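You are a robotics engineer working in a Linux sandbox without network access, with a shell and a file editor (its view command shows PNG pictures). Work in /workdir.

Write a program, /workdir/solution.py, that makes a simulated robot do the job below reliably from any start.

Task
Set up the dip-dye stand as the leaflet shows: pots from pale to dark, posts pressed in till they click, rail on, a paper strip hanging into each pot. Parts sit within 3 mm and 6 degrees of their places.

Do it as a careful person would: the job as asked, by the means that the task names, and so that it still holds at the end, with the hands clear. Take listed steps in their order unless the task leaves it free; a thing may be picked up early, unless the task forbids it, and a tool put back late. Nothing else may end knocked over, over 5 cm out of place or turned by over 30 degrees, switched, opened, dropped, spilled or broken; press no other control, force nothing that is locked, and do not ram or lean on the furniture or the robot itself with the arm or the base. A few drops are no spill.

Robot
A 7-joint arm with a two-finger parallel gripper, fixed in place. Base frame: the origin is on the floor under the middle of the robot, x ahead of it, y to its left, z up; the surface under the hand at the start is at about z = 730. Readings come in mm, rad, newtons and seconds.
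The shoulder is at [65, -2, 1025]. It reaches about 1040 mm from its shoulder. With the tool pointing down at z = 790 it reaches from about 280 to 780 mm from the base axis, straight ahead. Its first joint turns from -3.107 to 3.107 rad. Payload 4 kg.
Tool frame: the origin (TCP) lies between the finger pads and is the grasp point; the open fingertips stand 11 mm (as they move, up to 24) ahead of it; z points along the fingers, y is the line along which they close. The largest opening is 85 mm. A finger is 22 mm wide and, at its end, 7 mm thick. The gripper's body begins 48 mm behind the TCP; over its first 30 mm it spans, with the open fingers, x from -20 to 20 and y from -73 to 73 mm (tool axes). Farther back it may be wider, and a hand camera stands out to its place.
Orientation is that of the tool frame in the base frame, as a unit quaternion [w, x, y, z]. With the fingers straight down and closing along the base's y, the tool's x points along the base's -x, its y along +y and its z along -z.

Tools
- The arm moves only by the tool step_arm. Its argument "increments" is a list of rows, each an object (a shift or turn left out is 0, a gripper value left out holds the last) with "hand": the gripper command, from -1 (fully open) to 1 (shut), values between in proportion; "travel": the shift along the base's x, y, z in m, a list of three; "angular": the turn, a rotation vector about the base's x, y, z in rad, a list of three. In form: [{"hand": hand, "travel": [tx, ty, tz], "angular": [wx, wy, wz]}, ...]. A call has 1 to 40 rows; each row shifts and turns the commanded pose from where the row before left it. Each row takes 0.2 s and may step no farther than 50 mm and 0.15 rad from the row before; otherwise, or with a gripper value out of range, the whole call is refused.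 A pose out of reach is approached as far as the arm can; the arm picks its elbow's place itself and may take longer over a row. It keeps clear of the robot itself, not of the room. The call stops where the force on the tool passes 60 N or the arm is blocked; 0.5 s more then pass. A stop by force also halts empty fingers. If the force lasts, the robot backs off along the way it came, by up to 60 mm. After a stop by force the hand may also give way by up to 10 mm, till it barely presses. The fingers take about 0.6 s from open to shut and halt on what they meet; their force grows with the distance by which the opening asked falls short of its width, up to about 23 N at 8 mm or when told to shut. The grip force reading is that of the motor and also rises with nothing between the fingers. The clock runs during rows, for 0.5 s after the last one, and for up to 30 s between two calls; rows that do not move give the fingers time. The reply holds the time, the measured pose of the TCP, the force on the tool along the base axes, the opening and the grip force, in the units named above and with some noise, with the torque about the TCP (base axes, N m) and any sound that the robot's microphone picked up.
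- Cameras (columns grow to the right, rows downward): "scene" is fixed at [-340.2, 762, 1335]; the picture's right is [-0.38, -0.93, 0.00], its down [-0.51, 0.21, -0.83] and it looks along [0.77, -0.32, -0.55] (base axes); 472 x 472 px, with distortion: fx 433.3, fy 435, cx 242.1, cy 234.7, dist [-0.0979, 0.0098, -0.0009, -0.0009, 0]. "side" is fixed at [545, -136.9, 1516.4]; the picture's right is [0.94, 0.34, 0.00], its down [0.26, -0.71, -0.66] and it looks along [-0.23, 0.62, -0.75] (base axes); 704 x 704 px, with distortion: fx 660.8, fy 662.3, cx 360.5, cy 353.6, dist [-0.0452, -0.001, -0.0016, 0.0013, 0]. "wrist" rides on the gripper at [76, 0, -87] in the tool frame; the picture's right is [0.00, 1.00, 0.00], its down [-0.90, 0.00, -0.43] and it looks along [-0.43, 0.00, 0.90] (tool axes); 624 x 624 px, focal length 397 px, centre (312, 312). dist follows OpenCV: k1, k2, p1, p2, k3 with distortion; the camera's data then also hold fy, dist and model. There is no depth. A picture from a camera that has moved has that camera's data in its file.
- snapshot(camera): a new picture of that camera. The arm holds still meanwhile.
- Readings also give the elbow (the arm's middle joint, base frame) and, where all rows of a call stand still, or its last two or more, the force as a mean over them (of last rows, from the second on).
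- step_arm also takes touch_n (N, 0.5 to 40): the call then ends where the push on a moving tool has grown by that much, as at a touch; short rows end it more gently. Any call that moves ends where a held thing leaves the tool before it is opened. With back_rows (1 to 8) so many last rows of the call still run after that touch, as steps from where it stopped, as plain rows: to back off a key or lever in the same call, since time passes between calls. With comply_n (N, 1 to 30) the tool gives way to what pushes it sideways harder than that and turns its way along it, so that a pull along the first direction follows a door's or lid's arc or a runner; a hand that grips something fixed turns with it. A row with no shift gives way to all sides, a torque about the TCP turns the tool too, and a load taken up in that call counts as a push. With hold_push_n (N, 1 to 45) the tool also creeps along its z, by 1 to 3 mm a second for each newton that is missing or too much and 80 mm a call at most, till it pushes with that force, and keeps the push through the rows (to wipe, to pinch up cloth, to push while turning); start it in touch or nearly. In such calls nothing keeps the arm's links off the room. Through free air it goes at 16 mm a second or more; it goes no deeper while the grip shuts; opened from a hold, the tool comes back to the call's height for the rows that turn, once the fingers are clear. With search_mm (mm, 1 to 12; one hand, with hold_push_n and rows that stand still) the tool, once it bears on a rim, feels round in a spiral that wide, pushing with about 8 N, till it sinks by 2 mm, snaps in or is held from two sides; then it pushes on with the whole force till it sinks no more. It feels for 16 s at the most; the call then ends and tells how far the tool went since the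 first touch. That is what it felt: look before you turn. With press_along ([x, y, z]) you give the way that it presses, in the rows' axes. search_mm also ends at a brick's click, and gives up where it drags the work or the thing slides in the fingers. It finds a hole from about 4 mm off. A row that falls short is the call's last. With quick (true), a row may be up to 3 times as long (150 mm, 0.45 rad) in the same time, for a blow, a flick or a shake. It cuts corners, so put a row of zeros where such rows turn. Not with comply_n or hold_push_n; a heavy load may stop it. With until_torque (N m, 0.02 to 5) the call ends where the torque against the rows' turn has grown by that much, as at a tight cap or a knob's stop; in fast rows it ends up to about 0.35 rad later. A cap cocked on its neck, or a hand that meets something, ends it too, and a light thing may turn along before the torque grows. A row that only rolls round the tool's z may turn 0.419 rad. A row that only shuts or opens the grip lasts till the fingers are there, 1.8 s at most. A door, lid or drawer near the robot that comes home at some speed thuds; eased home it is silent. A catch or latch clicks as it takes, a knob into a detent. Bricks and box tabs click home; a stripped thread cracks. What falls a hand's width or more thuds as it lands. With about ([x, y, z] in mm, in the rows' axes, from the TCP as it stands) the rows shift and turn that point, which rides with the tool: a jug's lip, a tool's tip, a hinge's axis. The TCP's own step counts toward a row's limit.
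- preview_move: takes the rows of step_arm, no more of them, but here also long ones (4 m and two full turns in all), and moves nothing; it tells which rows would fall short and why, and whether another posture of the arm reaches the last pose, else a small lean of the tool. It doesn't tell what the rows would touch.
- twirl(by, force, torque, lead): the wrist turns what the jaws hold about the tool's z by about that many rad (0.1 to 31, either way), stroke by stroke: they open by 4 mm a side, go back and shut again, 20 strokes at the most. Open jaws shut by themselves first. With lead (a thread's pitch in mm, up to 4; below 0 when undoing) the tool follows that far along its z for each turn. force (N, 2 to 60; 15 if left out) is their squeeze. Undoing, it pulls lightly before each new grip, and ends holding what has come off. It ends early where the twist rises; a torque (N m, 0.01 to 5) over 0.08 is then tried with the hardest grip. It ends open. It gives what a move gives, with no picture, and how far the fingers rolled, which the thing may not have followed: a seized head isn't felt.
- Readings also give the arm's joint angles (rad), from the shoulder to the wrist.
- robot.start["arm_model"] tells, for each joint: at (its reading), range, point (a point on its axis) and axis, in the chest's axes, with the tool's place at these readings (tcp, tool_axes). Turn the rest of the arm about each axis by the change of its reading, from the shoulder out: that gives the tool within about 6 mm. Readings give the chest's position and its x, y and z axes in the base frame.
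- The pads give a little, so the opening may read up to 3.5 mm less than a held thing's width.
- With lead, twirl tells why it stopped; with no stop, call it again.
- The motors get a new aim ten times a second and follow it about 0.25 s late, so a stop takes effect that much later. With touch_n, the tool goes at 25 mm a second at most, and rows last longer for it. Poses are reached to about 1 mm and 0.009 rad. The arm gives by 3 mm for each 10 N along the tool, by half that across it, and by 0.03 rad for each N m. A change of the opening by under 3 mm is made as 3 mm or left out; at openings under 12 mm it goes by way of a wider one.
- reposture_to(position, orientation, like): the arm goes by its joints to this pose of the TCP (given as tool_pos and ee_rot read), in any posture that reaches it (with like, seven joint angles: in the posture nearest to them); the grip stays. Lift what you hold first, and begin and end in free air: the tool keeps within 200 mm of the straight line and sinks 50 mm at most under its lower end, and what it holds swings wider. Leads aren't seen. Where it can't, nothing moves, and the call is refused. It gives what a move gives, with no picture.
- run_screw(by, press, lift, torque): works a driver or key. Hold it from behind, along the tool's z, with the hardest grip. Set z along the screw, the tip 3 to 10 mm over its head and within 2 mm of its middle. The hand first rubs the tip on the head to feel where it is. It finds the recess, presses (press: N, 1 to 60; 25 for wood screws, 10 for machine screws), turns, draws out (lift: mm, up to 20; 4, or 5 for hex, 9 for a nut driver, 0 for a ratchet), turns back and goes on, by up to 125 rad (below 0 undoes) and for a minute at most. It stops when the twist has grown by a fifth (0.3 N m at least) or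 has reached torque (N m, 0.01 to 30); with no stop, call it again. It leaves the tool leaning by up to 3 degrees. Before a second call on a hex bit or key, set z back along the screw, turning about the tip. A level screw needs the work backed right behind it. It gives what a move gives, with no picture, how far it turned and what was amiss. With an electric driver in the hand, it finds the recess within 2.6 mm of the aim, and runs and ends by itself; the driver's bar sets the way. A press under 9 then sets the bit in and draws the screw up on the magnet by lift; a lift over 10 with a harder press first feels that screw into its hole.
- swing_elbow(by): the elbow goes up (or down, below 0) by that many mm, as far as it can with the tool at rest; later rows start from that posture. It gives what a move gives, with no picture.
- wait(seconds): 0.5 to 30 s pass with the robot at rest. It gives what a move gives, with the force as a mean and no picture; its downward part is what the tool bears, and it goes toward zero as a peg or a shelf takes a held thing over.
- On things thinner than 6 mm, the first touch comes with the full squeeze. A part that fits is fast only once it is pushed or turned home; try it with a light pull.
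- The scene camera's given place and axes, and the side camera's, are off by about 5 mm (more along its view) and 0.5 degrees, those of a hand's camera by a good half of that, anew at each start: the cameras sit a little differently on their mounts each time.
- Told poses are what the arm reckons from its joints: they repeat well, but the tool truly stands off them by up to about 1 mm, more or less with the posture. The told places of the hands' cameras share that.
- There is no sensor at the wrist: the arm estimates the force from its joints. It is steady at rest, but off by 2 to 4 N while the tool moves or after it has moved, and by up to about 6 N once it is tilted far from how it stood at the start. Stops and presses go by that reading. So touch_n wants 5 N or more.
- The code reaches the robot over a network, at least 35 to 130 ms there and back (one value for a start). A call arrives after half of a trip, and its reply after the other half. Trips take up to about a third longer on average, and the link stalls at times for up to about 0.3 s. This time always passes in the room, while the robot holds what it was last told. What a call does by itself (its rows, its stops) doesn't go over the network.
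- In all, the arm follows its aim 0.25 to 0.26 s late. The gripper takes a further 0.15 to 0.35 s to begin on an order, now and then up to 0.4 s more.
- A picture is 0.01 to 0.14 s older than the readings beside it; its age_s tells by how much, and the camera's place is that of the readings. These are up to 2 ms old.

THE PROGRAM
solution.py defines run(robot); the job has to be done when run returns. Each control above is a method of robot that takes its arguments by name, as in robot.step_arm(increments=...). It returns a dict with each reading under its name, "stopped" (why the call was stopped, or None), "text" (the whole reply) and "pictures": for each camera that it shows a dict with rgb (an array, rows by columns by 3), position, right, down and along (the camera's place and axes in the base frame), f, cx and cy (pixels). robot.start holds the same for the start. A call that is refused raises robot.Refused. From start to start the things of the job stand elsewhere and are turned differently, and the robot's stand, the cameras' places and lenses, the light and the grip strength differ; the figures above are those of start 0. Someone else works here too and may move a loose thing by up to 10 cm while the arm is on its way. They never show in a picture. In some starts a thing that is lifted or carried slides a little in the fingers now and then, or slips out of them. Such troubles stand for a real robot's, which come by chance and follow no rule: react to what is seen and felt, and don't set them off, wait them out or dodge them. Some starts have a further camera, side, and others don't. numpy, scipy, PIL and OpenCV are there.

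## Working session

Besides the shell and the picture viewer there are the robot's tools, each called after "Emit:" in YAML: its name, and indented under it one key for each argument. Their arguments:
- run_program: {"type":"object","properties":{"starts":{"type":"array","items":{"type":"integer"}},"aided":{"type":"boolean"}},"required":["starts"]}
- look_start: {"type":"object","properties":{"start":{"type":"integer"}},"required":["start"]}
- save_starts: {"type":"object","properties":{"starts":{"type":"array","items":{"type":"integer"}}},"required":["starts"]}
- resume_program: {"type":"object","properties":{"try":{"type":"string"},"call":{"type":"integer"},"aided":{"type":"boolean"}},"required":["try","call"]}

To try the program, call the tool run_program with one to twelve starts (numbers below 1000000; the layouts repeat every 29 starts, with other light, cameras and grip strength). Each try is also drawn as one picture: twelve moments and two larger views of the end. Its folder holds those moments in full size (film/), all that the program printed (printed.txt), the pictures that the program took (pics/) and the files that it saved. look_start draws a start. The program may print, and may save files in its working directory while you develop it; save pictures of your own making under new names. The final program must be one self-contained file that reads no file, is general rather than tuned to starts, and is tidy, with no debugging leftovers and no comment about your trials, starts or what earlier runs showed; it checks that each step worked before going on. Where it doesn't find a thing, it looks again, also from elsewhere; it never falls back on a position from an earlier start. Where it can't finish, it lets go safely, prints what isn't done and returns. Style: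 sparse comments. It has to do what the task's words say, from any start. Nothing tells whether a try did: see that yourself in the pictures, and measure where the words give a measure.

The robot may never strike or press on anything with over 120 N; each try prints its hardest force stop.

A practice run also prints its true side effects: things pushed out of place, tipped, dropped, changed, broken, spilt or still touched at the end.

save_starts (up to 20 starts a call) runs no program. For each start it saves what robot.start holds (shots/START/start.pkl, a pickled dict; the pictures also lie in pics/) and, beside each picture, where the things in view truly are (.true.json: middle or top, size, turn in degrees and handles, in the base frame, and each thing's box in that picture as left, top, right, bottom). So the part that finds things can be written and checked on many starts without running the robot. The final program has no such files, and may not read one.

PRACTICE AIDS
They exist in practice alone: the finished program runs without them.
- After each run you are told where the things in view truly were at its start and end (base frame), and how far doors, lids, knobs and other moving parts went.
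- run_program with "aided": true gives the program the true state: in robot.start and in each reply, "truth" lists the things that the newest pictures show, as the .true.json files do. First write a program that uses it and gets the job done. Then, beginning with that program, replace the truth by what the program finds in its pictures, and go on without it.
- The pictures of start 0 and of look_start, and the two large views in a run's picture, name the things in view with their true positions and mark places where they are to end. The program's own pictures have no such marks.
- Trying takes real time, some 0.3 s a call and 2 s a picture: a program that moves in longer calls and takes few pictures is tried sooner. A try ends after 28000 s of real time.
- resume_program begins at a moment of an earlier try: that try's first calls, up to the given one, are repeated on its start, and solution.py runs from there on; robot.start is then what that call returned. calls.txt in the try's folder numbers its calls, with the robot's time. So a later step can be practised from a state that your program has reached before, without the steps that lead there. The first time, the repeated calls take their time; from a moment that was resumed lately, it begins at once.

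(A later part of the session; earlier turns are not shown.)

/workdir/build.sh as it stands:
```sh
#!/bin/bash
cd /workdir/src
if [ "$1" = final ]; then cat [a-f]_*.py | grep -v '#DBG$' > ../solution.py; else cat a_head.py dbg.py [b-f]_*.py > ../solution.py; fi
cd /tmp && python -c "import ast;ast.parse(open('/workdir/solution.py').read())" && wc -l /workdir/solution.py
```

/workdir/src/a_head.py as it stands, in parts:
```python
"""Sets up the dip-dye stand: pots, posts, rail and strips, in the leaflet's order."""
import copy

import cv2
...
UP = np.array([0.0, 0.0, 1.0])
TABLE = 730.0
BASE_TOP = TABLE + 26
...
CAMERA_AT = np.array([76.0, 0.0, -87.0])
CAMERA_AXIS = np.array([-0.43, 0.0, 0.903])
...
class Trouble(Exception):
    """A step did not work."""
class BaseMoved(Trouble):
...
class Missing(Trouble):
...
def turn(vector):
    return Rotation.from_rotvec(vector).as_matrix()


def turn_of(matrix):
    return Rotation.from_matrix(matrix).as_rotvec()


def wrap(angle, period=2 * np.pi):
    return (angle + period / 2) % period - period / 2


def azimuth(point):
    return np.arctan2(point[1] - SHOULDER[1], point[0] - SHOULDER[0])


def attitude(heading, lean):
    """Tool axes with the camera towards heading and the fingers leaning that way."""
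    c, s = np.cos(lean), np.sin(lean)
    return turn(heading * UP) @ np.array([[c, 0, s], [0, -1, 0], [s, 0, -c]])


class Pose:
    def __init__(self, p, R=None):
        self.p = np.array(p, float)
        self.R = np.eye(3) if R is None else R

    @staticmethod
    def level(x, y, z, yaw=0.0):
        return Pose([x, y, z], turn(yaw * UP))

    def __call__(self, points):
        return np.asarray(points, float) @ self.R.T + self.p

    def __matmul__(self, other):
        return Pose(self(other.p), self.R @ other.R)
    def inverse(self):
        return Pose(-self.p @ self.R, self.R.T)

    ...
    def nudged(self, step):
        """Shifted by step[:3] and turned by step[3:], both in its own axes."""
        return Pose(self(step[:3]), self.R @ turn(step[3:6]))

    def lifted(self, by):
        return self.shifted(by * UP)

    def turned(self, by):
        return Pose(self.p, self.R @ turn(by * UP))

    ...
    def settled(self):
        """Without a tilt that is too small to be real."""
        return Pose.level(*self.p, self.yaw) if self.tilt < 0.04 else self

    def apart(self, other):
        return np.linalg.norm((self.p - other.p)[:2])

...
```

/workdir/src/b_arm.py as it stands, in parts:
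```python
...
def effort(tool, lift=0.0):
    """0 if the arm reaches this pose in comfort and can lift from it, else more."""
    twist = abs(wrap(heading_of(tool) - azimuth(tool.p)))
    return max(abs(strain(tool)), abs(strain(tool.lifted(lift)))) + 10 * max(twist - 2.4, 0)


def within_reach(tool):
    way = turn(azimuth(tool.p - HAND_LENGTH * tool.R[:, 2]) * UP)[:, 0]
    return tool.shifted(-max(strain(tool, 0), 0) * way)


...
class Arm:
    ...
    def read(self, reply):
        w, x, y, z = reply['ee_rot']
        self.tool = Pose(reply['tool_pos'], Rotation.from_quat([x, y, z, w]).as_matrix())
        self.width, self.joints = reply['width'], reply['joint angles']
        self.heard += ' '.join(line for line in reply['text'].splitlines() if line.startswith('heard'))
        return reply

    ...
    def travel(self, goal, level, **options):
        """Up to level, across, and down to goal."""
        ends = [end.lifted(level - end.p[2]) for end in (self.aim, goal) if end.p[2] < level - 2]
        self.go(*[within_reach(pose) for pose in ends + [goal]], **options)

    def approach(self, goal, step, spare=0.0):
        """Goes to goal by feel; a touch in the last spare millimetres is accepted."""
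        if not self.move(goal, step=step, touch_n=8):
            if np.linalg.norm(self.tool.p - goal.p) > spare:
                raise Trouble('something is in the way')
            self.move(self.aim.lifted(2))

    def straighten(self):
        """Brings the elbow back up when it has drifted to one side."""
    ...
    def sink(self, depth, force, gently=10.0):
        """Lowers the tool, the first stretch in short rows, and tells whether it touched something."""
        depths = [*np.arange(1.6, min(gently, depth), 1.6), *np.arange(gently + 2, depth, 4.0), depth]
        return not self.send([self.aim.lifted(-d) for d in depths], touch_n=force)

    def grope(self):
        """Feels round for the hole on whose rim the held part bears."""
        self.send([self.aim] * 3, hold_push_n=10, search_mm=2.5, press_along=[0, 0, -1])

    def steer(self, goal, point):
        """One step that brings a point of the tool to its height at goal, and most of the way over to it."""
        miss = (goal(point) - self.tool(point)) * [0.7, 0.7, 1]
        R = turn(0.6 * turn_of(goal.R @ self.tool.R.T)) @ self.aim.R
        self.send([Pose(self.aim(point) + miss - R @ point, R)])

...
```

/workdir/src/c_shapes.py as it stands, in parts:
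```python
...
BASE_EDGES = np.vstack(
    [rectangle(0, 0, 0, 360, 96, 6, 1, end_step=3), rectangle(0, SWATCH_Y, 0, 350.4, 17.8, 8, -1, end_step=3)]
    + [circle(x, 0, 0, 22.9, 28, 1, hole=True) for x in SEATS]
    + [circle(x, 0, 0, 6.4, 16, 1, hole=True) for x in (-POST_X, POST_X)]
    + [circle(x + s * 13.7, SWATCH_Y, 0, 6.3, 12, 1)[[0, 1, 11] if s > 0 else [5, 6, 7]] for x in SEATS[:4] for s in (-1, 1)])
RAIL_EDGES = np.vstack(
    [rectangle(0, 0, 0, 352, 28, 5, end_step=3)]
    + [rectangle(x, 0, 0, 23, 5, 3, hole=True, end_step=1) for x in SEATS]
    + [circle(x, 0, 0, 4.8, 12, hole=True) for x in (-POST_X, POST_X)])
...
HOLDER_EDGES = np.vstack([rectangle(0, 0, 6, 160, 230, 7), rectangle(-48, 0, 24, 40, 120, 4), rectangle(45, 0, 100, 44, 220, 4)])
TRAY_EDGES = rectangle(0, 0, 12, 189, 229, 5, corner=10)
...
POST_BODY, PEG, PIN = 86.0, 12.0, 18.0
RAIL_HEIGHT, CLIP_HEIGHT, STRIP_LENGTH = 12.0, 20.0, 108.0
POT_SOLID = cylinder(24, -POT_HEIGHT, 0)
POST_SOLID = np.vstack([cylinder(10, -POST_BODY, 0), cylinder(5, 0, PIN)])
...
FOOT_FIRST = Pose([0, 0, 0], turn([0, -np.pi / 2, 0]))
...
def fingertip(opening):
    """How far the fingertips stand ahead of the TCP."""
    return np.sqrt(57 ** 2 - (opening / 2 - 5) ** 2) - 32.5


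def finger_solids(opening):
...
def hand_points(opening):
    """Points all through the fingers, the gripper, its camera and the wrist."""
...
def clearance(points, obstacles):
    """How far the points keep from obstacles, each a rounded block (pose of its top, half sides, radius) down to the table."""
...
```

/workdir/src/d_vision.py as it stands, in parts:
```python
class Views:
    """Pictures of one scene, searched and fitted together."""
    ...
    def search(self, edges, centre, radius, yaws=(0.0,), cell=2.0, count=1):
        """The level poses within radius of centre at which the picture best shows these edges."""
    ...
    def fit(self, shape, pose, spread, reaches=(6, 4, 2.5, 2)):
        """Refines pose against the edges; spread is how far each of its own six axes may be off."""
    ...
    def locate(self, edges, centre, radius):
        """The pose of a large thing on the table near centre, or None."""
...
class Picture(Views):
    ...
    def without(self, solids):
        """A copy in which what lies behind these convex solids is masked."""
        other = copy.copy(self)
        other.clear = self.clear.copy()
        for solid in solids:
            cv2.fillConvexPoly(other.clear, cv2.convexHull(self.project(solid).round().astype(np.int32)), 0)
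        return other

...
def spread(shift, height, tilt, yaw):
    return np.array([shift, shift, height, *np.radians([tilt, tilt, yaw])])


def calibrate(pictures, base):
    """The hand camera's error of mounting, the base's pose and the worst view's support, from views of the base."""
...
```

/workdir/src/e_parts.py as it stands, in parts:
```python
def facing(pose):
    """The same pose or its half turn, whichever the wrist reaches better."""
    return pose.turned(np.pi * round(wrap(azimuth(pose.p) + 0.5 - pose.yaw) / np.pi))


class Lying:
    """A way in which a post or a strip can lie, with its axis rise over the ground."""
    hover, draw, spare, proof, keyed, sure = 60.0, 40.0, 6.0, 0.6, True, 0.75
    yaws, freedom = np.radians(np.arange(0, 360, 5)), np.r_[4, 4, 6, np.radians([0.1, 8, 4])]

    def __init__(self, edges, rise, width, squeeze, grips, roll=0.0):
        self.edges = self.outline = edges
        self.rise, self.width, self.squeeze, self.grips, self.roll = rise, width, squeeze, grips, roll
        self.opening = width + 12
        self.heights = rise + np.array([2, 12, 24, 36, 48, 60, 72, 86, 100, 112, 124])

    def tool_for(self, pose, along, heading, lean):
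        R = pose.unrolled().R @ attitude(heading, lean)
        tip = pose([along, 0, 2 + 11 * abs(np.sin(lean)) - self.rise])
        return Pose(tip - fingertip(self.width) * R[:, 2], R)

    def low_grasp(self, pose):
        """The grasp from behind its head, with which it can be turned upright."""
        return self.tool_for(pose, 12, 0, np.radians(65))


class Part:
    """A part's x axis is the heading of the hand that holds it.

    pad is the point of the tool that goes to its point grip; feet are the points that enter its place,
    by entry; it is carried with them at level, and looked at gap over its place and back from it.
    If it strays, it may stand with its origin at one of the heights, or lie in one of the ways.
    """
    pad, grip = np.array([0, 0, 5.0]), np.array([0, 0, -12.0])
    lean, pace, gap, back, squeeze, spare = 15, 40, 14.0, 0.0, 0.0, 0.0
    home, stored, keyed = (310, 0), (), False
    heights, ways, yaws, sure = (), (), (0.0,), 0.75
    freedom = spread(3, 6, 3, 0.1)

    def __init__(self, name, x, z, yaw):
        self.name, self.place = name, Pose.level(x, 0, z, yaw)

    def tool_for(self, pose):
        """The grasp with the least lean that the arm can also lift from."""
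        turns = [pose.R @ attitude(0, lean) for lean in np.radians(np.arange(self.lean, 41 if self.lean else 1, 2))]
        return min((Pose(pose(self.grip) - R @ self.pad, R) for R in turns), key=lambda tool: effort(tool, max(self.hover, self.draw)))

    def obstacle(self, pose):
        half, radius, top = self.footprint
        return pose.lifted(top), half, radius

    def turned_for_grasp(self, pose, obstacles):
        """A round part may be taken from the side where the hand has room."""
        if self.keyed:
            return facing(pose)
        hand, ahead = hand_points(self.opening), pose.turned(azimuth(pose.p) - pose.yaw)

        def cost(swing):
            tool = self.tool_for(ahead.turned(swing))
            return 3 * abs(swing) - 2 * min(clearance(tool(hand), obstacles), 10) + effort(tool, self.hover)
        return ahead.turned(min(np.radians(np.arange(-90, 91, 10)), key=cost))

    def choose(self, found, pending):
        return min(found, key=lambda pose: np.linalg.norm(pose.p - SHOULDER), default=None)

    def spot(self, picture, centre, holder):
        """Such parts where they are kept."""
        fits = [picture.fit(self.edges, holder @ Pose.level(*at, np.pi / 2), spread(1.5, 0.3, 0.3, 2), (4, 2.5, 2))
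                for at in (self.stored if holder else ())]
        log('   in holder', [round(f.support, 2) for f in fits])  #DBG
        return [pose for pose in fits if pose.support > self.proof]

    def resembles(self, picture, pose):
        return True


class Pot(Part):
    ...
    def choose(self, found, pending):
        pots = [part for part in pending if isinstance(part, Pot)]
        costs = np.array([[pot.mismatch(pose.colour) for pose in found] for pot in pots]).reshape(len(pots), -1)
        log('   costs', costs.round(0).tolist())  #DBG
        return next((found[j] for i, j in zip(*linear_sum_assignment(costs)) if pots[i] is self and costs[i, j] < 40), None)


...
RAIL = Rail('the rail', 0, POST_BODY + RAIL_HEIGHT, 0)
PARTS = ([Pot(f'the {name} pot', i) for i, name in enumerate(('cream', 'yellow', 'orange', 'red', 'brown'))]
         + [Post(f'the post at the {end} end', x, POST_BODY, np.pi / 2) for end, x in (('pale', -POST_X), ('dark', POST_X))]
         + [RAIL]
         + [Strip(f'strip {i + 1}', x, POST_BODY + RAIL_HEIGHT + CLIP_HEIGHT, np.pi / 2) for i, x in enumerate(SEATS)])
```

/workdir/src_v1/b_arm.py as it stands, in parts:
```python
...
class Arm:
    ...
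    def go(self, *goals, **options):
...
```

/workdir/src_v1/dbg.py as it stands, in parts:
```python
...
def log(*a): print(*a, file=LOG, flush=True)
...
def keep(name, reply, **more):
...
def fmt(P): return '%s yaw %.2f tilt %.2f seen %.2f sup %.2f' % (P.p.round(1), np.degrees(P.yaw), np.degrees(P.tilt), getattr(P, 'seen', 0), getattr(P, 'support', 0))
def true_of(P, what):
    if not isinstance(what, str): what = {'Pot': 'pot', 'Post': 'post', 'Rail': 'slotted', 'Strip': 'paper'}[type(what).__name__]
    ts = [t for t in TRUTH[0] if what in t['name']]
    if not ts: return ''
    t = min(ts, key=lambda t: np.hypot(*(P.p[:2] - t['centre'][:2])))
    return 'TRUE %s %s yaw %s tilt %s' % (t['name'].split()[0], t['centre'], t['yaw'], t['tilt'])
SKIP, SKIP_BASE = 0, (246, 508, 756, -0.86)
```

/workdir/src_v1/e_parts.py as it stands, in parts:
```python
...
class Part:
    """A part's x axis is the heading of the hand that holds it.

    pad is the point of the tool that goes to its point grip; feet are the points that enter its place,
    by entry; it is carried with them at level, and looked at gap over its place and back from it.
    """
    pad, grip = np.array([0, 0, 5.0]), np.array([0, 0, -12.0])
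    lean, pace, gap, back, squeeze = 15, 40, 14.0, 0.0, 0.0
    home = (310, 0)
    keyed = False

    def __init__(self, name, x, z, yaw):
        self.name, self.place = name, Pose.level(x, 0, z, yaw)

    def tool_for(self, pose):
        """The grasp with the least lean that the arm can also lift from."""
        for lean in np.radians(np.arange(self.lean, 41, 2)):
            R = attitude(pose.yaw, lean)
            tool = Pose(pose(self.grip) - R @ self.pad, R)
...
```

```bash
cd /workdir; sed -i 's/\boutline(/mirrored(/g' src/c_shapes.py
python - <<'E'
a=open('src/a_head.py').read()
a=a.replace('''class Pose:
    def __init__''','''class Pose:
    """A frame. One that was fitted to pictures also tells what share of its edges was in view and what share agreed."""
    seen = support = 0.0
    colour = way = None

    def __init__''')
open('src/a_head.py','w').write(a)
e=open('src/e_parts.py').read()
e=e.replace('''    def obstacle(self, pose):
        half, radius, top = self.footprint''','''    @classmethod
    def obstacle(cls, pose):
        half, radius, top = cls.footprint''')
open('src/e_parts.py','w').write(e)
E
cat > src/f_job.py <<'E'


SAFE = TABLE + 180
LOOKOUTS = [(0, 60), (-300, 20), (300, 20), (-160, -110), (160, -110), (-180, 170), (180, 170), (-480, 0), (480, 0)]


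class Job:
    def __init__(self, robot):
        self.robot, self.arm = robot, Arm(robot)
        self.mount = np.zeros(6)
        self.base = self.holder = self.lost = None
        self.placed, self.loose = [], {}
        self.held = self.hold = self.source = None

    def snap(self):
        reply = self.robot.snapshot(camera='wrist')
        keep(inspect.stack()[1].function, reply, tool=(self.arm.tool.p, self.arm.tool.R), width=self.arm.width, mount=self.mount, base=self.base and (self.base.p, self.base.R), hold=self.hold and (self.hold.p, self.hold.R))  #DBG
        return Picture(reply['pictures']['wrist'], self.mount)

    def fingers(self):
        return [self.arm.tool(solid) for solid in finger_solids(self.arm.width)]

    def solids(self, kinds=Part):
        return [(self.base @ part.place)(solid) for part in self.placed if isinstance(part, kinds) for solid in part.solids]

    def others(self):
        """The kinds and poses of the parts that are placed or waiting."""
        return ([(type(part), self.base @ part.place) for part in self.placed]
                + [(kind, pose) for kind, poses in self.loose.items() for pose in poses])

    def obstacles(self):
        blocks = [(self.base, BASE_BLOCKS)] + [(self.holder, HOLDER_BLOCKS)] * bool(self.holder)
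        return ([(frame @ Pose(top), half, 0) for frame, own in blocks for top, half in own]
                + [kind.obstacle(pose) for kind, pose in self.others()])

    def look_at(self, point, heading, distance):
        turns = [attitude(heading, lean) for lean in np.radians([*range(22, 51, 4), *range(18, -11, -4)])]
        self.arm.straighten()
        self.arm.travel(min((Pose(point - R @ (distance * CAMERA_AXIS + CAMERA_AT), R) for R in turns), key=effort), SAFE, opening=85)
        return self.snap().without(self.fingers())

    def survey(self, centre):
        """A picture from above, aimed short so that the fingers hide little round centre."""
        return self.look_at(centre - turn(azimuth(centre) * UP) @ [55, 0, 0], azimuth(centre), 380)

    def guesses_at_base(self):
        """Where the base may be: by the fixed cameras, then by looking round with the hand's."""
        yaws = np.radians(np.arange(0, 360, 3))
        if self.base is not None:
            yield self.base.p
        for camera in ('scene', 'side'):
            if camera in self.robot.start['pictures']:
                picture = Picture(self.robot.snapshot(camera=camera)['pictures'][camera])
                for _, pose in picture.search(BASE_EDGES, [*self.robot.start['tool_pos'][:2], BASE_TOP], 600, yaws, 4.0):
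                    log(' fixed', camera, _, fmt(pose))  #DBG
                    yield pose.p
        for swing in (0, -0.6, 0.6, -1.2, 1.2):
            yield turn((azimuth(self.robot.start['tool_pos']) + swing) * UP) @ [560, 0, BASE_TOP]

    def find_base(self):
        """Finds the base and, from four views of it, how the hand's camera sits."""
        for centre in self.guesses_at_base():
            pictures = [self.look_at(centre, azimuth(centre), 400)]
            found = pictures[0].search(BASE_EDGES, centre, 220, np.radians(np.arange(0, 360, 2)), 3.0)
            log(' base search', [(s, fmt(p)) for s, p in found])  #DBG
            if not found or found[0][0] < 0.3:
                continue
            self.base = found[0][1]
            heading = facing(self.base.turned(np.pi / 2)).yaw
            pictures += [self.look_at(self.base.p, heading + swing, distance) for swing, distance in ((-1.2, 260), (0, 230), (1.2, 260))]
            mount, base, support = calibrate([picture.without(self.solids()) for picture in pictures], self.base)
            log(' calibrated', mount[:3], np.degrees(mount[3:]), fmt(base), support, true_of(base, 'base'))  #DBG
            if support > 0.7:
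                self.mount, self.base = mount, base
                return
        raise Missing('the base was not found')

    def site(self, picture, part):
        """Where the picture shows this part's place to be."""
        prior = Pose.level(*self.base.p[:2], BASE_TOP, self.base.yaw)
        base = picture.without(self.solids()).fit(BASE_EDGES, prior, spread(1.5, 0.5, 0.02, 0.3))
        log('   base', fmt(base), true_of(base, 'base'))  #DBG
        if base.support < 0.65:
            raise BaseMoved('the base is not where it was')
        self.base = base
        if isinstance(part, Strip):
            rail = picture.without(self.solids(Strip)).fit(RAIL_EDGES, base @ RAIL.place, spread(1, 0.5, 0.05, 0.3), (4, 2.5, 2))
            log('   rail', fmt(rail), true_of(rail, 'slotted'))  #DBG
            if rail.support < 0.45:
                raise Trouble('the rail is not where it was')
            base = rail @ RAIL.place.inverse()
        return base @ part.place

    def is_new(self, part, pose):
        return all(pose.apart(other) > 12 for kind, other in self.others() if kind is type(part))

    def take_stock(self, part, centre):
        """Notes the parts of this kind that wait near centre."""
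        picture = self.survey(centre)
        if part.stored:
            self.holder = picture.locate(HOLDER_EDGES, centre, 220)
        self.loose[type(part)] = []
        self.loose[type(part)] = [pose for pose in part.spot(picture, centre, self.holder) if self.is_new(part, pose)]

    def hunt(self, part, centre):
        """This part where it has strayed to near centre, standing or lying, as seen from three sides; or None."""
        ground = Pose.level(*centre[:2], TABLE + 20, azimuth(centre))
        views = Views([self.look_at(ground([x, y, 0]), ground.yaw, 330).without(self.solids()) for x, y in ((0, -100), (-130, 0), (0, 100))])
        best = None
        for height, way in sorted(((h, way) for way in [part, *part.ways] for h in way.heights), key=lambda pair: pair[0]):
            for _, guess in views.search(way.outline, [*centre[:2], TABLE + height], 170, way.yaws, count=3):
                pose = views.fit(way.edges, guess, way.freedom, (10, 6, 4, 2.5, 2))
                pose.way = way
                if pose.support > 0.55: log('   stray', height, [part, *part.ways].index(way), round(_, 2), fmt(pose), true_of(pose, part))  #DBG
                if (pose.support > (best.support if best else way.sure) and pose.seen > 0.3 and self.is_new(part, pose)
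                        and any(part.resembles(picture, pose) for picture in views.pictures)):
                    best = pose
            if best and best.support > 0.88:
                break
        return best

    def find(self, part):
        def waiting():
            loose = self.loose.get(type(part), [])
            pose = part.choose(loose, [other for other in PARTS if other not in self.placed])
            if pose:
                loose.remove(pose)
            return pose

        pose = self.lost and self.hunt(part, self.lost.p) or waiting()
        for lookout in [part.home] + LOOKOUTS:
            if not pose:
                self.take_stock(part, self.base([*lookout, 20]))
                pose = waiting()
        for lookout in LOOKOUTS:
            pose = pose or self.hunt(part, self.base([*lookout, 20]))
        if not pose:
            raise Missing('it was not found')
        return pose

    def recognise(self, thing, pose):
        picture = self.snap().without(self.fingers() + self.solids() * bool(pose.way))
        seen = picture.fit(thing.edges, pose, spread(3, 3, 0.3, 3 if thing.keyed else 0.1), (10, 6, 4, 2.5, 2))
        log('   recognise', fmt(seen), (seen.p - pose.p).round(1), true_of(seen, CURRENT[0]))  #DBG
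        if seen.support < thing.proof or seen.seen < 0.25 or not thing.resembles(picture, seen):
            self.loose.clear()
            raise Trouble('it is not where it was')
        return seen.settled()

    def grasp(self, thing, pose, tool_for):
        """Takes hold of a part that stands, or lies, about at pose, and lifts it."""
        arm = self.arm
        arm.straighten()
        arm.travel(tool_for(pose).lifted(thing.hover), SAFE, opening=thing.opening)
        for _ in range(3):
            before, pose = pose, self.recognise(thing, pose)
            if pose.apart(before) < 1.5:
                break
        arm.approach(tool_for(pose), 7, thing.spare)
        pose = self.recognise(thing, pose)
        if np.linalg.norm(tool_for(pose).p - arm.tool.p) > 1.2:
            arm.approach(tool_for(pose), 3, thing.spare)
        arm.fingers(thing.squeeze)
        self.held, self.source, self.hold = thing, pose, arm.tool.inverse() @ pose
        self.hold.p[1] = 0
        self.feel_hold()
        arm.go(arm.aim.lifted(thing.draw), step=20)

    def trouble_with(self, tool, opening, room):
        """What speaks against bringing the hand to this pose: strain, and less than this room round it."""
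        return effort(tool, 120) + 4 * max(room - clearance(tool(hand_points(opening)), self.obstacles()), 0)

    def lay_out(self, way, pose):
        """Moves a lying part to the emptied tray, with its head towards the hand."""
        arm, centre = self.arm, self.base([*Pot.home, 20])
        tray = self.survey(centre).locate(TRAY_EDGES, centre, 200)
        if tray is None:
            raise Trouble('the tray was not found')
        spots = [tray @ Pose.level(x, 0, TRAY_FLOOR + way.rise, yaw) @ Pose([-50, 0, 0]) for x in (-20, 20) for yaw in way.yaws]
        spot = min(spots, key=lambda spot: self.trouble_with(way.low_grasp(spot), way.opening, 25) + 30 * abs(wrap(spot.yaw - azimuth(spot.p))))
        grips = [(along, heading, lean) for along in way.grips for heading in (0, np.pi) for lean in np.radians(np.arange(-45, 46, 15))]
        grip = min(grips, key=lambda grip: self.trouble_with(way.tool_for(pose, *grip), way.opening, 10)
                   + self.trouble_with(way.tool_for(spot, *grip), way.opening, 10) + 5 * abs(grip[2]))
        log('   lay_out', fmt(spot), np.round(grip, 2), 'costs', self.trouble_with(way.low_grasp(spot), way.opening, 25), self.trouble_with(way.tool_for(pose, *grip), way.opening, 10), self.trouble_with(way.tool_for(spot, *grip), way.opening, 10))  #DBG
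        self.grasp(way, pose, lambda seen: way.tool_for(seen, *grip))
        goal = spot.nudged([0, 0, 0, way.roll, 0, 0]) @ self.hold.inverse()
        arm.travel(goal.lifted(20), SAFE + 15, step=40)
        arm.sink(28, 6, 28)
        self.let_go()
        self.lost = spot @ Pose([50, 0, 0])

    def fetch(self, part):
        """Takes the part by its head; a lying one is first moved if the hand has no room there."""
        for _ in range(4):
            pose = self.find(part)
            way = pose.way or part
            if way is part:
                return self.grasp(part, part.turned_for_grasp(pose.settled(), self.obstacles()), part.tool_for)
            if way.roll or abs(wrap(pose.yaw - azimuth(pose.p))) > 1 or self.trouble_with(way.low_grasp(pose), way.opening, 6) > 0:
                self.lay_out(way, pose)
                continue
            self.grasp(way, pose, way.low_grasp)
            self.held, self.source, self.hold = part, self.source @ FOOT_FIRST, self.hold @ FOOT_FIRST
            return None
        raise Trouble('it could not be picked up')

    def holding(self):
        return self.held is not None and abs(self.arm.width - self.held.width) < 4

    def feel_hold(self):
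        if not self.holding():
            raise Trouble('it is not in the fingers')

    def see_hold(self, picture, part):
        """Measures how the part sits in the fingers, where it may have slid or turned."""
        self.feel_hold()
        freedom = np.r_[3, 0.5, 3, np.radians([0.5, 2, 0.3])]
        expected = self.arm.tool @ self.hold
        seen = picture.fit(part.held_edges, expected, freedom)
        log('   held', fmt(seen), (expected.inverse() @ seen).p, np.degrees(turn_of(expected.R.T @ seen.R)), true_of(seen, part))  #DBG
        if seen.support < 0.75:
            slides = [expected @ Pose(part.grip + [x, 0, z], turn([0, pitch, 0])) @ Pose(-part.grip)
                      for x in (-4, 0, 4) for z in (-15, -10, -5, 0, 5) for pitch in np.radians([-9, -6, -3, 0, 3, 6, 9])]
            best = max((picture.fit(part.held_edges, slide, freedom, (5, 3, 2)) for slide in slides), key=lambda fit: fit.support * fit.seen)
            log('   slid', fmt(best), (expected.inverse() @ best).p, np.degrees(turn_of(expected.R.T @ best.R)))  #DBG
            seen = best if best.support > seen.support + 0.15 else seen
        if seen.support < 0.4:
            raise Trouble('it cannot be made out in the fingers')
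        self.hold = self.arm.tool.inverse() @ seen
        return picture.without(self.fingers() + [seen(solid) for solid in part.solids])

    def deliver(self, part):
        arm = self.arm

        def lookout(place):
            return place @ Pose([-part.back, 0, part.entry + part.gap]) @ self.hold.inverse()

        place = self.base @ part.place
        spare = part.level - place(part.feet[0])[2] - part.entry - part.gap
        usual = facing(place).yaw - place.yaw
        spin = min((usual, usual + np.pi), key=lambda spin: max(effort(lookout(place.turned(spin)), spare), 10))
        over = lookout(place.turned(spin)).lifted(spare)
        arm.travel(over, over.p[2], step=part.pace)
        for _ in range(9):
            place = self.site(self.see_hold(self.snap(), part), part).turned(spin)
            over = lookout(place)
            log('   miss', round(self.miss(over, part.feet), 2), 'above', round(arm.tool.p[2] - over.p[2], 1))  #DBG
            if self.miss(over, part.feet) > 4 or arm.tool.p[2] > over.p[2] + 10:
                arm.go(over.lifted(max(arm.tool.p[2] - over.p[2], 0)), over, step=7, touch_n=8)
            elif self.seat(part, place @ self.hold.inverse()):
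                return
            else:
                arm.go(arm.aim.lifted(over.p[2] - arm.tool.p[2]), over, step=15)
        raise Trouble('it would not go into its place')

    def miss(self, goal, points):
        """How far these points of the held part are to the side of where they would be with the tool at goal."""
        points = self.hold(points)
        return np.linalg.norm((goal(points) - self.arm.tool(points))[:, :2], axis=1).max()

    def align(self, goal, points, heights, slack):
        for height in heights:
            self.arm.steer(goal.lifted(height), self.hold(points.mean(0)))
            log('   steer', round(self.miss(goal, points), 2))  #DBG
            if self.miss(goal, points) < slack:
                break

    def seat(self, part, goal):
        """Lowers the part into its place and tells whether it went all the way."""
        arm = self.arm

        def short():
            return arm.tool.p[2] - goal.p[2]

        arm.go(goal.lifted(part.entry + 7), step=15)
        self.align(goal, part.feet, part.entry + np.array([4, 3, 2.5, 2]), part.slack)
        arm.sink(short() + 6, 7, 10 if part.entry > 20 else 30)
        if not isinstance(part, Strip):
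            if 4 < short() < part.entry + 3:
                log('   caught', round(short(), 1), 'miss', round(self.miss(goal, part.feet), 2))  #DBG
                arm.grope()
        elif short() < 4:
            self.align(goal, part.grip[None], [short() + 1.5] * 3, 0.5)
        self.feel_hold()
        log('   short', round(short(), 1), 'miss', round(self.miss(goal, part.feet), 2))  #DBG
        return short() < (6 if isinstance(part, Strip) else 4)

    def press_home(self, part):
        """Presses a post that has not clicked yet with the shut fingertips on its pin."""
        arm = self.arm
        for force in (30, 40):
            if 'snap' in arm.heard:
                return
            place = facing(self.site(self.look(part), part))
            R = attitude(place.yaw, 0)
            over = Pose(place([0, 0, PIN + 8]) - R @ [0, 3, fingertip(0)], R)
            arm.travel(over.lifted(25), SAFE, opening=0)
            arm.go(over)
            arm.sink(35, force, 35)
            self.let_go()
        if 'snap' not in arm.heard:
            raise Trouble('it did not click')

    def let_go(self):
        """Opens the fingers on what they hold and lifts the hand clear."""
        arm, rise = self.arm, 0
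        if self.held is not None:
            arm.fingers(self.held.opening)
            rise = self.held.hover * (arm.aim.p[2] < SAFE)
            self.held = self.hold = None
        arm.go(within_reach(arm.aim.lifted(max(rise, SAFE - arm.aim.p[2]))), step=35)

    def sits(self, picture, part):
        place = self.site(picture.without([(self.base @ part.place)(solid) for solid in part.solids]), part)
        seen = picture.fit(part.edges, place, spread(2, 1, 0.5, 3 if part.keyed else 0.1))
        off = place.inverse() @ seen
        log('   sits', fmt(seen), off.p, np.degrees([off.yaw, off.tilt]), true_of(seen, part))  #DBG
        return seen.support > part.proof * 0.9 and np.linalg.norm(off.p) < 3 and max(abs(off.yaw), off.tilt) < np.radians(5.5)

    def look(self, part):
        place = facing(self.base @ part.place)
        return self.look_at(place.p, place.yaw, 330 if part is RAIL else 220)

    def install(self, part, again):
        if not (again and self.sits(self.look(part), part)):
            self.fetch(part)
            self.arm.heard = ''
            self.deliver(part)
            if isinstance(part, Post) and 'snap' not in self.arm.heard:
                self.arm.sink(18, 25, 18)
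            self.let_go()
            self.lost = self.base @ part.place
            if not self.sits(self.snap().without(self.fingers()), part):
                raise Trouble('it does not sit in its place')
        if isinstance(part, Post):
            self.press_home(part)
        self.placed.append(part)
        self.lost = None

    def recover(self, part):
        """Puts back what is still held, or notes where it was lost."""
        arm = self.arm
        if self.holding():
            goal = self.source @ self.hold.inverse()
            try:
                arm.travel(goal.lifted(self.held.draw), max(part.level + np.linalg.norm(self.hold(part.feet.mean(0))), SAFE), step=part.pace)
                arm.sink(self.held.draw + 5, 8)
            except Trouble:
                if self.holding():
                    return
        if self.held is not None:
            self.lost = arm.tool
        self.let_go()

    def do(self, part):
        """Installs the part, trying anew after each trouble."""
        trouble = None
        for attempt in range(7):
            log('PART', part.name, attempt); CURRENT[0] = part  #DBG
            try:
                if trouble:
                    self.recover(part)
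                if self.held is not None:
                    continue
                if self.base is None or isinstance(trouble, BaseMoved):
                    self.find_base()
                return self.install(part, attempt > 0)
            except Missing:
                raise
            except (Trouble, self.robot.Refused) as new:
                log('TROUBLE', new)  #DBG
                print('TROUBLE', part.name, new)  #DBG
                trouble = new
        raise Trouble(trouble)


def run(robot):
    job = Job(robot)
    if SKIP: job.placed = PARTS[:SKIP]; job.base = Pose.level(*SKIP_BASE)  #DBG
    for part in PARTS:
        if part in job.placed: continue  #DBG
        try:
            job.do(part)
        except Trouble as trouble:
            print(f'Stopped at {part.name}: {trouble}. Not done:', ', '.join(left.name for left in PARTS if left not in job.placed))
            with contextlib.suppress(Trouble, robot.Refused):
                job.recover(part)
            return
    print('The stand is set up.')
E
python - <<'E'
a=open('/workdir/src/a_head.py').read()
a=a.replace("import copy\n","import contextlib\nimport copy\n")
open('/workdir/src/a_head.py','w').write(a)
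c=open('/workdir/src/c_shapes.py').read()
c=c.replace('''POT_SOLID = ''','''TRAY_FLOOR = 4.0
# The middle of the top and the half sides of what the hand must keep clear of; the leaflet stands behind the base.
BASE_BLOCKS = [((0, 0, 0), (180, 48)), ((0, 400, 240), (260, 150))]
HOLDER_BLOCKS = [((0, 0, 6), (80, 115)), ((-48, 0, 24), (20, 60)), ((45, 0, 100), (22, 110)), ((45, 0, 120), (14, 90))]
POT_SOLID = ''',1)
open('/workdir/src/c_shapes.py','w').write(c)
e=open('/workdir/src/e_parts.py').read()
e=e.replace('''class Lying:
    """A way in which a post or a strip can lie, with its axis rise over the ground."""
    hover, draw, spare, proof, keyed, sure = 60.0, 40.0, 6.0, 0.6, True, 0.75''','''class Thing:
    """What is looked for and grasped: its edges prove it if that share of them agrees, and surely so in a wide search."""
    sure, spare, keyed = 0.75, 0.0, False

    def resembles(self, picture, pose):
        return True


class Lying(Thing):
    """A way in which a post or a strip can lie, with its axis rise over the ground."""
    hover, draw, spare, proof, keyed = 60.0, 40.0, 6.0, 0.55, True''')
e=e.replace("class Part:","class Part(Thing):")
e=e.replace('''    lean, pace, gap, back, squeeze, spare = 15, 40, 14.0, 0.0, 0.0, 0.0
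    home, stored, keyed = (310, 0), (), False
    heights, ways, yaws, sure = (), (), (0.0,), 0.75
    freedom = spread(3, 6, 3, 0.1)
''','''    lean, pace, gap, back, squeeze = 15, 40, 14.0, 0.0, 0.0
    home, stored, heights, ways = (310, 0), (), (), ()
    yaws, freedom = (0.0,), spread(3, 6, 3, 0.1)
''')
e=e.replace('''        return [pose for pose in fits if pose.support > self.proof]

    def resembles(self, picture, pose):
        return True
''','''        return [pose for pose in fits if pose.support > self.proof]
''')
e=e.replace('''        """A round part may be taken from the side where the hand has room."""
        if self.keyed:
            return facing(pose)
        hand, ahead''','''        return facing(pose)

    def turned_to_room(self, pose, obstacles):
        """A round part may be taken from the side where the hand has room."""
        hand, ahead''')
open('/workdir/src/e_parts.py','w').write(e)
E
echo "CURRENT = [None]" >> src/dbg.py; grep -n "turned_for_grasp\|turned_to_room" src/*.py
```

```text
src/e_parts.py:62:    def turned_for_grasp(self, pose, obstacles):
src/e_parts.py:65:    def turned_to_room(self, pose, obstacles):
src/f_job.py:198:                return self.grasp(part, part.turned_for_grasp(pose.settled(), self.obstacles()), part.tool_for)
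```

```bash
cd /workdir; python - <<'E'
e=open('/workdir/src/e_parts.py').read()
e=e.replace('''        return facing(pose)

    def turned_to_room(self, pose, obstacles):
        """A round part may be taken from the side where the hand has room."""
        hand, ahead''','''        """A round part may be taken from the side where the hand has room."""
        if self.keyed:
            return facing(pose)
        hand, ahead''')
open('/workdir/src/e_parts.py','w').write(e)
f=open('/workdir/src/f_job.py').read()
f=f.replace('''    def solids(self, kinds=Part):
        return [(self.base @ part.place)(solid) for part in self.placed if isinstance(part, kinds) for solid in part.solids]
''','''    def solids(self, over=TABLE):
        """The bodies of the placed parts that reach over this height."""
        bodies = [(self.base @ part.place)(solid) for part in self.placed for solid in part.solids]
        return [body for body in bodies if body[:, 2].max() > over]
''')
f=f.replace("picture.without(self.solids(Strip)).fit(RAIL_EDGES","picture.without(self.solids(RAIL_TOP + 10)).fit(RAIL_EDGES")
f=f.replace("self.fingers() + self.solids() * bool(pose.way))","self.fingers() + self.solids(pose.p[2]))")
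f=f.replace('''        views = Views([self.look_at(ground([x, y, 0]), ground.yaw, 330).without(self.solids()) for x, y in ((0, -100), (-130, 0), (0, 100))])
''','''        pictures = [self.look_at(ground([x, y, 0]), ground.yaw, 330) for x, y in ((0, -100), (-130, 0), (0, 100))]
''').replace('''key=lambda pair: pair[0]):
''','''key=lambda pair: pair[0]):
            views = Views([picture.without(self.solids(TABLE + height + 4)) for picture in pictures])
''')
open('/workdir/src/f_job.py','w').write(f)
c=open('/workdir/src/c_shapes.py').read()
c=c.replace("TRAY_FLOOR = 4.0","TRAY_FLOOR, RAIL_TOP = 4.0, BASE_TOP + POST_BODY + RAIL_HEIGHT")
open('/workdir/src/c_shapes.py','w').write(c)
E
./build.sh; python -m pyflakes solution.py 2>/dev/null | head; cd /tmp; python -c "
exec(open('/workdir/solution.py').read())
print(len(hand_points(40)))"
```

```text
1198 /workdir/solution.py
1879
```

Emit:
run_program:
  starts: [20,30,12]
  aided: true

```text
start 20: the program ran to its end; ended at 408 s after 248 calls; force stops 0; side effects: none; picture: runs/017_start20/film.png
truly, at the start (base frame, mm): dip stand base middle [241.0, 502.0, 743.0], turned -43.0 degrees; cream dye pot middle [127.0, 750.0, 762.0], turned -47.0 degrees; yellow dye pot middle [-37.0, 720.0, 762.0], turned -47.0 degrees; orange dye pot middle [25.0, 654.0, 762.0], turned -47.0 degrees; red dye pot middle [66.0, 816.0, 762.0], turned -47.0 degrees; brown dye pot middle [45.0, 735.0, 762.0], turned -47.0 degrees; slotted rail middle [351.0, 569.0, 736.0], turned -34.0 degrees; paper strip middle [465.0, 204.0, 796.0], turned -46.0 degrees; paper strip middle [496.0, 233.0, 796.0], turned -46.0 degrees; paper strip middle [526.0, 262.0, 796.0], turned -46.0 degrees; paper strip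 middle [557.0, 291.0, 796.0], turned -46.0 degrees; paper strip middle [587.0, 320.0, 796.0], turned -46.0 degrees; rail post middle [437.0, 305.0, 799.0], turned -46.0 degrees; rail post middle [487.0, 353.0, 799.0], turned -46.0 degrees; strip holder middle [495.0, 294.0, 780.0], turned -46.0 degrees; dip stand leaflet middle [493.0, 694.0, 863.0], turned -51.0 degrees
truly, at the end (base frame, mm): dip stand base middle [241.0, 502.0, 743.0], turned -43.0 degrees; cream dye pot middle [158.0, 579.0, 774.0], turned 2.0 degrees; yellow dye pot middle [200.0, 542.0, 774.0], turned -8.0 degrees; orange dye pot middle [241.0, 503.0, 774.0], turned 1.0 degrees; red dye pot middle [281.0, 463.0, 774.0], turned 0.0 degrees; brown dye pot middle [322.0, 425.0, 774.0], turned -1.0 degrees; slotted rail middle [240.0, 503.0, 847.0], turned -44.0 degrees; paper strip middle [159.0, 579.0, 819.0], turned -44.0 degrees; paper strip middle [199.0, 541.0, 819.0], turned -43.0 degrees; paper strip middle [240.0, 503.0, 819.0], turned -44.0 degrees; paper strip middle [280.0, 464.0, 819.0], turned -43.0 degrees; paper strip middle [321.0, 424.0, 819.0], turned -43.0 degrees; rail post middle [123.0, 614.0, 802.0], turned -38.0 degrees; rail post middle [358.0, 391.0, 802.0], turned -31.0 degrees; strip holder middle [495.0, 294.0, 780.0], turned -46.0 degrees; dip stand leaflet middle [493.0, 694.0, 863.0], turned -51.0 degrees
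The stand is set up.

start 30: the program ran to its end; ended at 107 s after 41 calls; force stops 0; side effects: none; picture: runs/017_start30/film.png
truly, at the start (base frame, mm): dip stand base middle [354.0, 354.0, 743.0], turned -42.0 degrees; cream dye pot middle [198.0, 613.0, 762.0], turned -51.0 degrees; yellow dye pot middle [33.0, 594.0, 762.0], turned -51.0 degrees; orange dye pot middle [90.0, 524.0, 762.0], turned -51.0 degrees; red dye pot middle [141.0, 683.0, 762.0], turned -51.0 degrees; brown dye pot middle [115.0, 604.0, 762.0], turned -51.0 degrees; slotted rail middle [424.0, 421.0, 736.0], turned -44.0 degrees; paper strip middle [540.0, 67.0, 796.0], turned -59.0 degrees; paper strip middle [576.0, 89.0, 796.0], turned -59.0 degrees; paper strip middle [612.0, 110.0, 796.0], turned -59.0 degrees; paper strip middle [648.0, 132.0, 796.0], turned -59.0 degrees; paper strip middle [684.0, 154.0, 796.0], turned -59.0 degrees; rail post middle [534.0, 172.0, 799.0], turned -59.0 degrees; rail post middle [594.0, 208.0, 799.0], turned -59.0 degrees; strip holder middle [589.0, 149.0, 780.0], turned -59.0 degrees
truly, at the end (base frame, mm): dip stand base middle [354.0, 354.0, 743.0], turned -42.0 degrees; cream dye pot middle [198.0, 613.0, 762.0], turned -51.0 degrees; yellow dye pot middle [33.0, 594.0, 762.0], turned -51.0 degrees; orange dye pot middle [90.0, 524.0, 762.0], turned -51.0 degrees; red dye pot middle [141.0, 683.0, 762.0], turned -51.0 degrees; brown dye pot middle [115.0, 604.0, 762.0], turned -51.0 degrees; slotted rail middle [424.0, 421.0, 736.0], turned -44.0 degrees; paper strip middle [540.0, 67.0, 796.0], turned -59.0 degrees; paper strip middle [576.0, 89.0, 796.0], turned -59.0 degrees; paper strip middle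 [612.0, 110.0, 796.0], turned -59.0 degrees; paper strip middle [648.0, 132.0, 796.0], turned -59.0 degrees; paper strip middle [684.0, 154.0, 796.0], turned -59.0 degrees; rail post middle [534.0, 172.0, 799.0], turned -59.0 degrees; rail post middle [594.0, 208.0, 799.0], turned -59.0 degrees; dip stand leaflet middle [539.0, 589.0, 863.0], turned -44.0 degrees; dye tray middle [115.0, 604.0, 736.0], turned -51.0 degrees
TROUBLE the cream pot the arm fell short
TROUBLE the cream pot the arm fell short
TROUBLE the cream pot the arm fell short
TROUBLE the cream pot the arm fell short
TROUBLE the cream pot the arm fell short
TROUBLE the cream pot the arm fell short
TROUBLE the cream pot the arm fell short
Stopped at the cream pot: the arm fell short. Not done: the cream pot, the yellow pot, the orange pot, the red pot, the brown pot, the post at the pale end, the post at the dark end, the rail, strip 1, strip 2, strip 3, strip 4, strip 5

start 12: the program ran to its end; ended at 391 s after 251 calls; force stops 0; side effects: none; picture: runs/017_start12/film.png
truly, at the start (base frame, mm): dip stand base middle [403.0, 435.0, 743.0], turned -52.0 degrees; cream dye pot middle [285.0, 697.0, 762.0], turned -49.0 degrees; yellow dye pot middle [121.0, 672.0, 762.0], turned -49.0 degrees; orange dye pot middle [180.0, 605.0, 762.0], turned -49.0 degrees; red dye pot middle [226.0, 765.0, 762.0], turned -49.0 degrees; brown dye pot middle [203.0, 685.0, 762.0], turned -49.0 degrees; slotted rail middle [480.0, 512.0, 736.0], turned -44.0 degrees; paper strip middle [594.0, 137.0, 796.0], turned -49.0 degrees; paper strip middle [626.0, 165.0, 796.0], turned -49.0 degrees; paper strip middle [658.0, 192.0, 796.0], turned -49.0 degrees; paper strip middle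 [690.0, 220.0, 796.0], turned -49.0 degrees; paper strip middle [721.0, 247.0, 796.0], turned -49.0 degrees; rail post middle [571.0, 240.0, 799.0], turned -49.0 degrees; rail post middle [624.0, 286.0, 799.0], turned -49.0 degrees; strip holder middle [628.0, 226.0, 780.0], turned -49.0 degrees
truly, at the end (base frame, mm): dip stand base middle [403.0, 435.0, 743.0], turned -52.0 degrees; cream dye pot middle [336.0, 524.0, 774.0], turned -45.0 degrees; yellow dye pot middle [370.0, 479.0, 774.0], turned -7.0 degrees; orange dye pot middle [404.0, 434.0, 774.0], turned -1.0 degrees; red dye pot middle [438.0, 390.0, 774.0], turned 1.0 degrees; brown dye pot middle [472.0, 345.0, 774.0], turned 0.0 degrees; slotted rail middle [404.0, 435.0, 847.0], turned -53.0 degrees; paper strip middle [336.0, 525.0, 819.0], turned -53.0 degrees; paper strip middle [370.0, 480.0, 819.0], turned -53.0 degrees; paper strip middle [403.0, 435.0, 819.0], turned -53.0 degrees; paper strip middle [436.0, 391.0, 819.0], turned -53.0 degrees; paper strip middle [471.0, 346.0, 819.0], turned -52.0 degrees; rail post middle [305.0, 563.0, 802.0], turned -37.0 degrees; rail post middle [502.0, 306.0, 802.0], turned -39.0 degrees; strip holder middle [628.0, 226.0, 780.0], turned -49.0 degrees; dip stand leaflet middle [624.0, 655.0, 863.0], turned -45.0 degrees
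TROUBLE the cream pot it is not where it was
The stand is set up.
```

```bash
cd /workdir; cut -c1-330 runs/017_start30/log.txt | head -40; grep -h resembles runs/017_start{12,20}/log.txt | awk '{print $(NF-1),$NF}' | tr '\n' ';'
```

```text
PART the cream pot 0
 fixed scene 0.7255401611328125 [345.8 353.4 756. ] yaw -42.00 tilt 0.00 seen 0.00 sup 0.00
  send 1 {} None to [ 457.8  -46.6 1082.7] err [-0.1  0.   0. ] [0. 0. 0.] F [0.2, -0.2, -0.1] w 85.0 q [ 2.1 -0.8  1.4  1.5  0.8  1.7  2.5] t 2.6 
  reposture [ 457.7  -46.6 1082.7] [ 2.1 -0.8  1.4  1.5  0.8  1.7  2.5]
  send 23 {} 85 to [ 362.7  374.2 1045.3] err [ 3.5 -8.3  1.5] [-0.08 -0.07  2.49] F [0.8, -0.2, -1.6] w 85.0 q [ 3.1 -0.7  1.6  1.6  0.8  1.3 -0.6] t 8.9 out of reach, approached as far as the arm can: row 23 (row 23: joint 1 at its end (1 is at the shoulder); short by 10.0 mm and 0.052 rad)
  send 1 {} 85 to [ 362.7  374.2 1045.3] err [ 3.6 -7.8  2.3] [ 0.41 -0.2   2.16] F [0.6, -0.5, -1.0] w 85.0 q [ 3.1 -0.6  1.6  1.6  0.8  1.3 -0.6] t 9.8 out of reach, approached as far as the arm can: row 1 (row 1: joint 1 at its end (1 is at the shoulder); short by 9.0 mm and 0.035 rad)
  PIC 1 look_at
 base search [(np.float64(0.8670941591262817), '[354.8 356.4 756. ] yaw -42.00 tilt 0.00 seen 0.00 sup 0.00')]
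  send 1 {} None to [ 366.3  366.4 1082.7] err [-0.1  0.3  0.4] [ 0.16 -0.03 -0.15] F [2.7, -1.5, -1.0] w 85.0 q [ 3.1 -0.6  1.6  1.6  0.8  1.4 -0.6] t 11.9 
  reposture [ 458.   -46.6 1082.3] [ 2.1 -0.8  1.3  1.5  0.8  1.8  2.5]
  send 37 {} 85 to [334.1 364.3 906.4] err [ 20.5 -68.6  32.6] [ 0.36  3.61 33.68] F [1.9, -2.6, 0.0] w 85.0 q [ 3.1 -0.7  1.6  2.1  1.1  1.2 -1.7] t 28.7 out of reach, approached as far as the arm can: row 29 (row 29: joint 1 at its end (1 is at the shoulder); short by 8.0 mm and 0.07 rad)
  send 6 {} 85 to [334.1 364.3 906.4] err [ 21.4 -67.7  32.6] [ 0.34  3.61 33.21] F [1.8, -3.0, 0.1] w 85.0 q [ 3.1 -0.7  1.7  2.1  1.1  1.2 -1.7] t 29.5 out of reach, approached as far as the arm can: row 1 (row 1: joint 1 at its end (1 is at the shoulder); short by 10.0 mm and 0.07 rad)
TROUBLE the arm fell short
PART the cream pot 1
  send 1 {} None to [355.5 296.6 939. ] err [ 0.  -0.1  0.1] [0. 0. 0.] F [1.7, -3.0, 0.2] w 85.0 q [ 3.1 -0.7  1.7  2.1  1.1  1.2 -1.7] t 30.3 
  send 4 {} None to [ 355.5  296.6 1082.7] err [-0.2 -0.3  0.5] [ 0.12 -0.21  0.13] F [3.0, -0.8, -0.5] w 85.0 q [ 2.9 -0.5  1.4  1.7  0.9  1.5 -1.4] t 31.7 
  reposture [ 457.6  -46.4 1082.8] [ 2.1 -0.8  1.4  1.5  0.8  1.8  2.5]
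  send 15 {} 85 to [289.8 414.9 912.5] err [ 21.8 -58.5  21.9] [-2.02 -1.99  5.3 ] F [-0.5, -0.5, -1.7] w 85.0 q [ 3.1 -1.   1.6  1.7  0.7  1.3  0.9] t 47.0 out of reach, approached as far as the arm can: row 13 (row 13: joint 1 at its end (1 is at the shoulder); short by 15.0 mm and 0.017 rad)
  send 2 {} 85 to [289.8 414.9 912.5] err [ 21.8 -57.7  22. ] [-1.67 -2.08  4.72] F [0.5, 0.1, -1.2] w 85.0 q [ 3.1 -1.   1.6  1.7  0.8  1.3  0.9] t 47.8 out of reach, approached as far as the arm can: row 1 (row 1: joint 1 at its end (1 is at the shoulder); short by 32.0 mm and 0.052 rad)
TROUBLE the arm fell short
PART the cream pot 2
  send 1 {} None to [311.6 357.2 934.5] err [ 0.1  0.1 -0.1] [0. 0. 0.] F [0.4, 0.0, -1.3] w 85.0 q [ 3.1 -1.   1.6  1.7  0.8  1.3  0.9] t 48.6 
  send 5 {} None to [ 311.6  357.2 1082.7] err [0.  0.7 0. ] [ 0.07 -0.14 -0.02] F [0.2, -0.9, -0.2] w 85.0 q [ 3.1 -0.8  1.5  1.4  0.5  1.5  1. ] t 50.2 
  reposture [ 458.   -47.2 1082.6] [ 2.1 -0.8  1.4  1.5  0.8  1.8  2.5]
  send 15 {} 85 to [289.8 414.9 912.5] err [ 22.2 -56.6  21.2] [-1.38 -2.07  4.9 ] F [0.7, 0.9, -0.2] w 85.0 q [ 3.1 -1.   1.6  1.7  0.8  1.3  0.9] t 58.6 out of reach, approached as far as the arm can: row 13 (row 13: joint 1 at its end (1 is at the shoulder); short by 14.0 mm and 0.017 rad)
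  send 2 {} 85 to [289.8 414.9 912.5] err [ 22.6 -55.7  21.3] [-1.39 -2.16  4.41] F [1.3, 0.6, -0.2] w 85.0 q [ 3.1 -1.   1.6  1.7  0.8  1.2  0.9] t 59.4 out of reach, approached as far as the arm can: row 1 (row 1: joint 1 at its end (1 is at the shoulder); short by 31.0 mm and 0.052 rad)
TROUBLE the arm fell short
PART the cream pot 3
  send 1 {} None to [312.4 359.2 933.8] err [0.  0.  0.1] [0. 0. 0.] F [1.4, 0.8, -0.1] w 85.0 q [ 3.1 -1.   1.6  1.7  0.8  1.2  0.9] t 60.2 
  send 5 {} None to [ 312.4  359.2 1082.7] err [0.  0.2 0.6] [0. 0. 0.] F [0.9, -1.7, -0.6] w 85.0 q [ 3.1 -0.8  1.5  1.4  0.5  1.5  1. ] t 61.8 
  reposture [ 457.7  -46.5 1082.4] [ 2.1 -0.8  1.4  1.5  0.8  1.8  2.5]
  send 15 {} 85 to [289.8 414.9 912.5] err [ 22.7 -59.4  21.7] [-2.12 -2.19  5.18] F [2.4, -0.6, 0.8] w 85.0 q [ 3.1 -1.   1.6  1.7  0.7  1.2  1. ] t 70.2 out of reach, approached as far as the arm can: row 13 (row 13: joint 1 at its end (1 is at the shoulder); short by 16.0 mm and 0.017 rad)
  send 2 {} 85 to [289.8 414.9 912.5] err [ 22.9 -58.5  22.3] [-2.   -2.24  5.26] F [2.1, -0.9, 0.3] w 85.0 q [ 3.1 -1.   1.6  1.7  0.7  1.2  1. ] t 71.0 out of reach, approached as far as the arm can: row 1 (row 1: joint 1 at its end (1 is at the shoulder); short by 33.0 mm and 0.052 rad)
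TROUBLE the arm fell short
PART the cream pot 4
  send 1 {} None to [312.7 356.4 934.8] err [-0.1  0.2  0. ] [0. 0. 0.] F [2.1, -0.7, 0.1] w 85.0 q [ 3.1 -1.   1.6  1.7  0.7  1.2  1. ] t 71.8 
  send 5 {} None to [ 312.7  356.4 1082.7] err [-0.9 -0.1  0.5] [ 0.11 -0.04 -0.02] F [0.9, 0.1, -2.8] w 85.0 q [ 3.1 -0.8  1.5  1.4  0.5  1.6  1.1] t 73.5 
  reposture [ 458.2  -47.  1082.6] [ 2.1 -0.8  1.4  1.5  0.8  1.8  2.5]
  send 15 {} 85 to [289.8 414.9 912.5] err [ 20.2 -58.2  21.1] [-1.85 -1.79  5.15] F [0.7, 0.0, 0.5] w 85.0 q [ 3.1 -1.   1.6  1.7  0.7  1.2  1. ] t 81.8 out of reach, approached as far as the arm can: row 13 (row 13: joint 1 at its end (1 is at the shoulder); short by 15.0 mm and 0.017 rad)
  send 2 {} 85 to [289.8 414.9 912.5] err [ 20.7 -57.2  21.4] [-1.68 -1.98  5.1 ] F [1.0, -0.5, 0.5] w 85.0 q [ 3.1 -1.   1.6  1.7  0.7  1.2  1. ] t 82.6 out of reach, approached as far as the arm can: row 1 (row 1: joint 1 at its end (1 is at the shoulder); short by 32.0 mm and 0.052 rad)
0.6 0.6;2.5 2.5;0.4 0.4;3.7 3.7;2.0 2.0;2.5 2.5;0.7 0.7;2.9 2.9;1.8 1.8;5.2 5.2;1.5 1.5;2.0 2.0;0.5 0.5;6.2 6.2;1.8 1.8;1.6 1.6;0.7 0.7;0.7 0.7;1.2 1.2;6.6 6.6;
```

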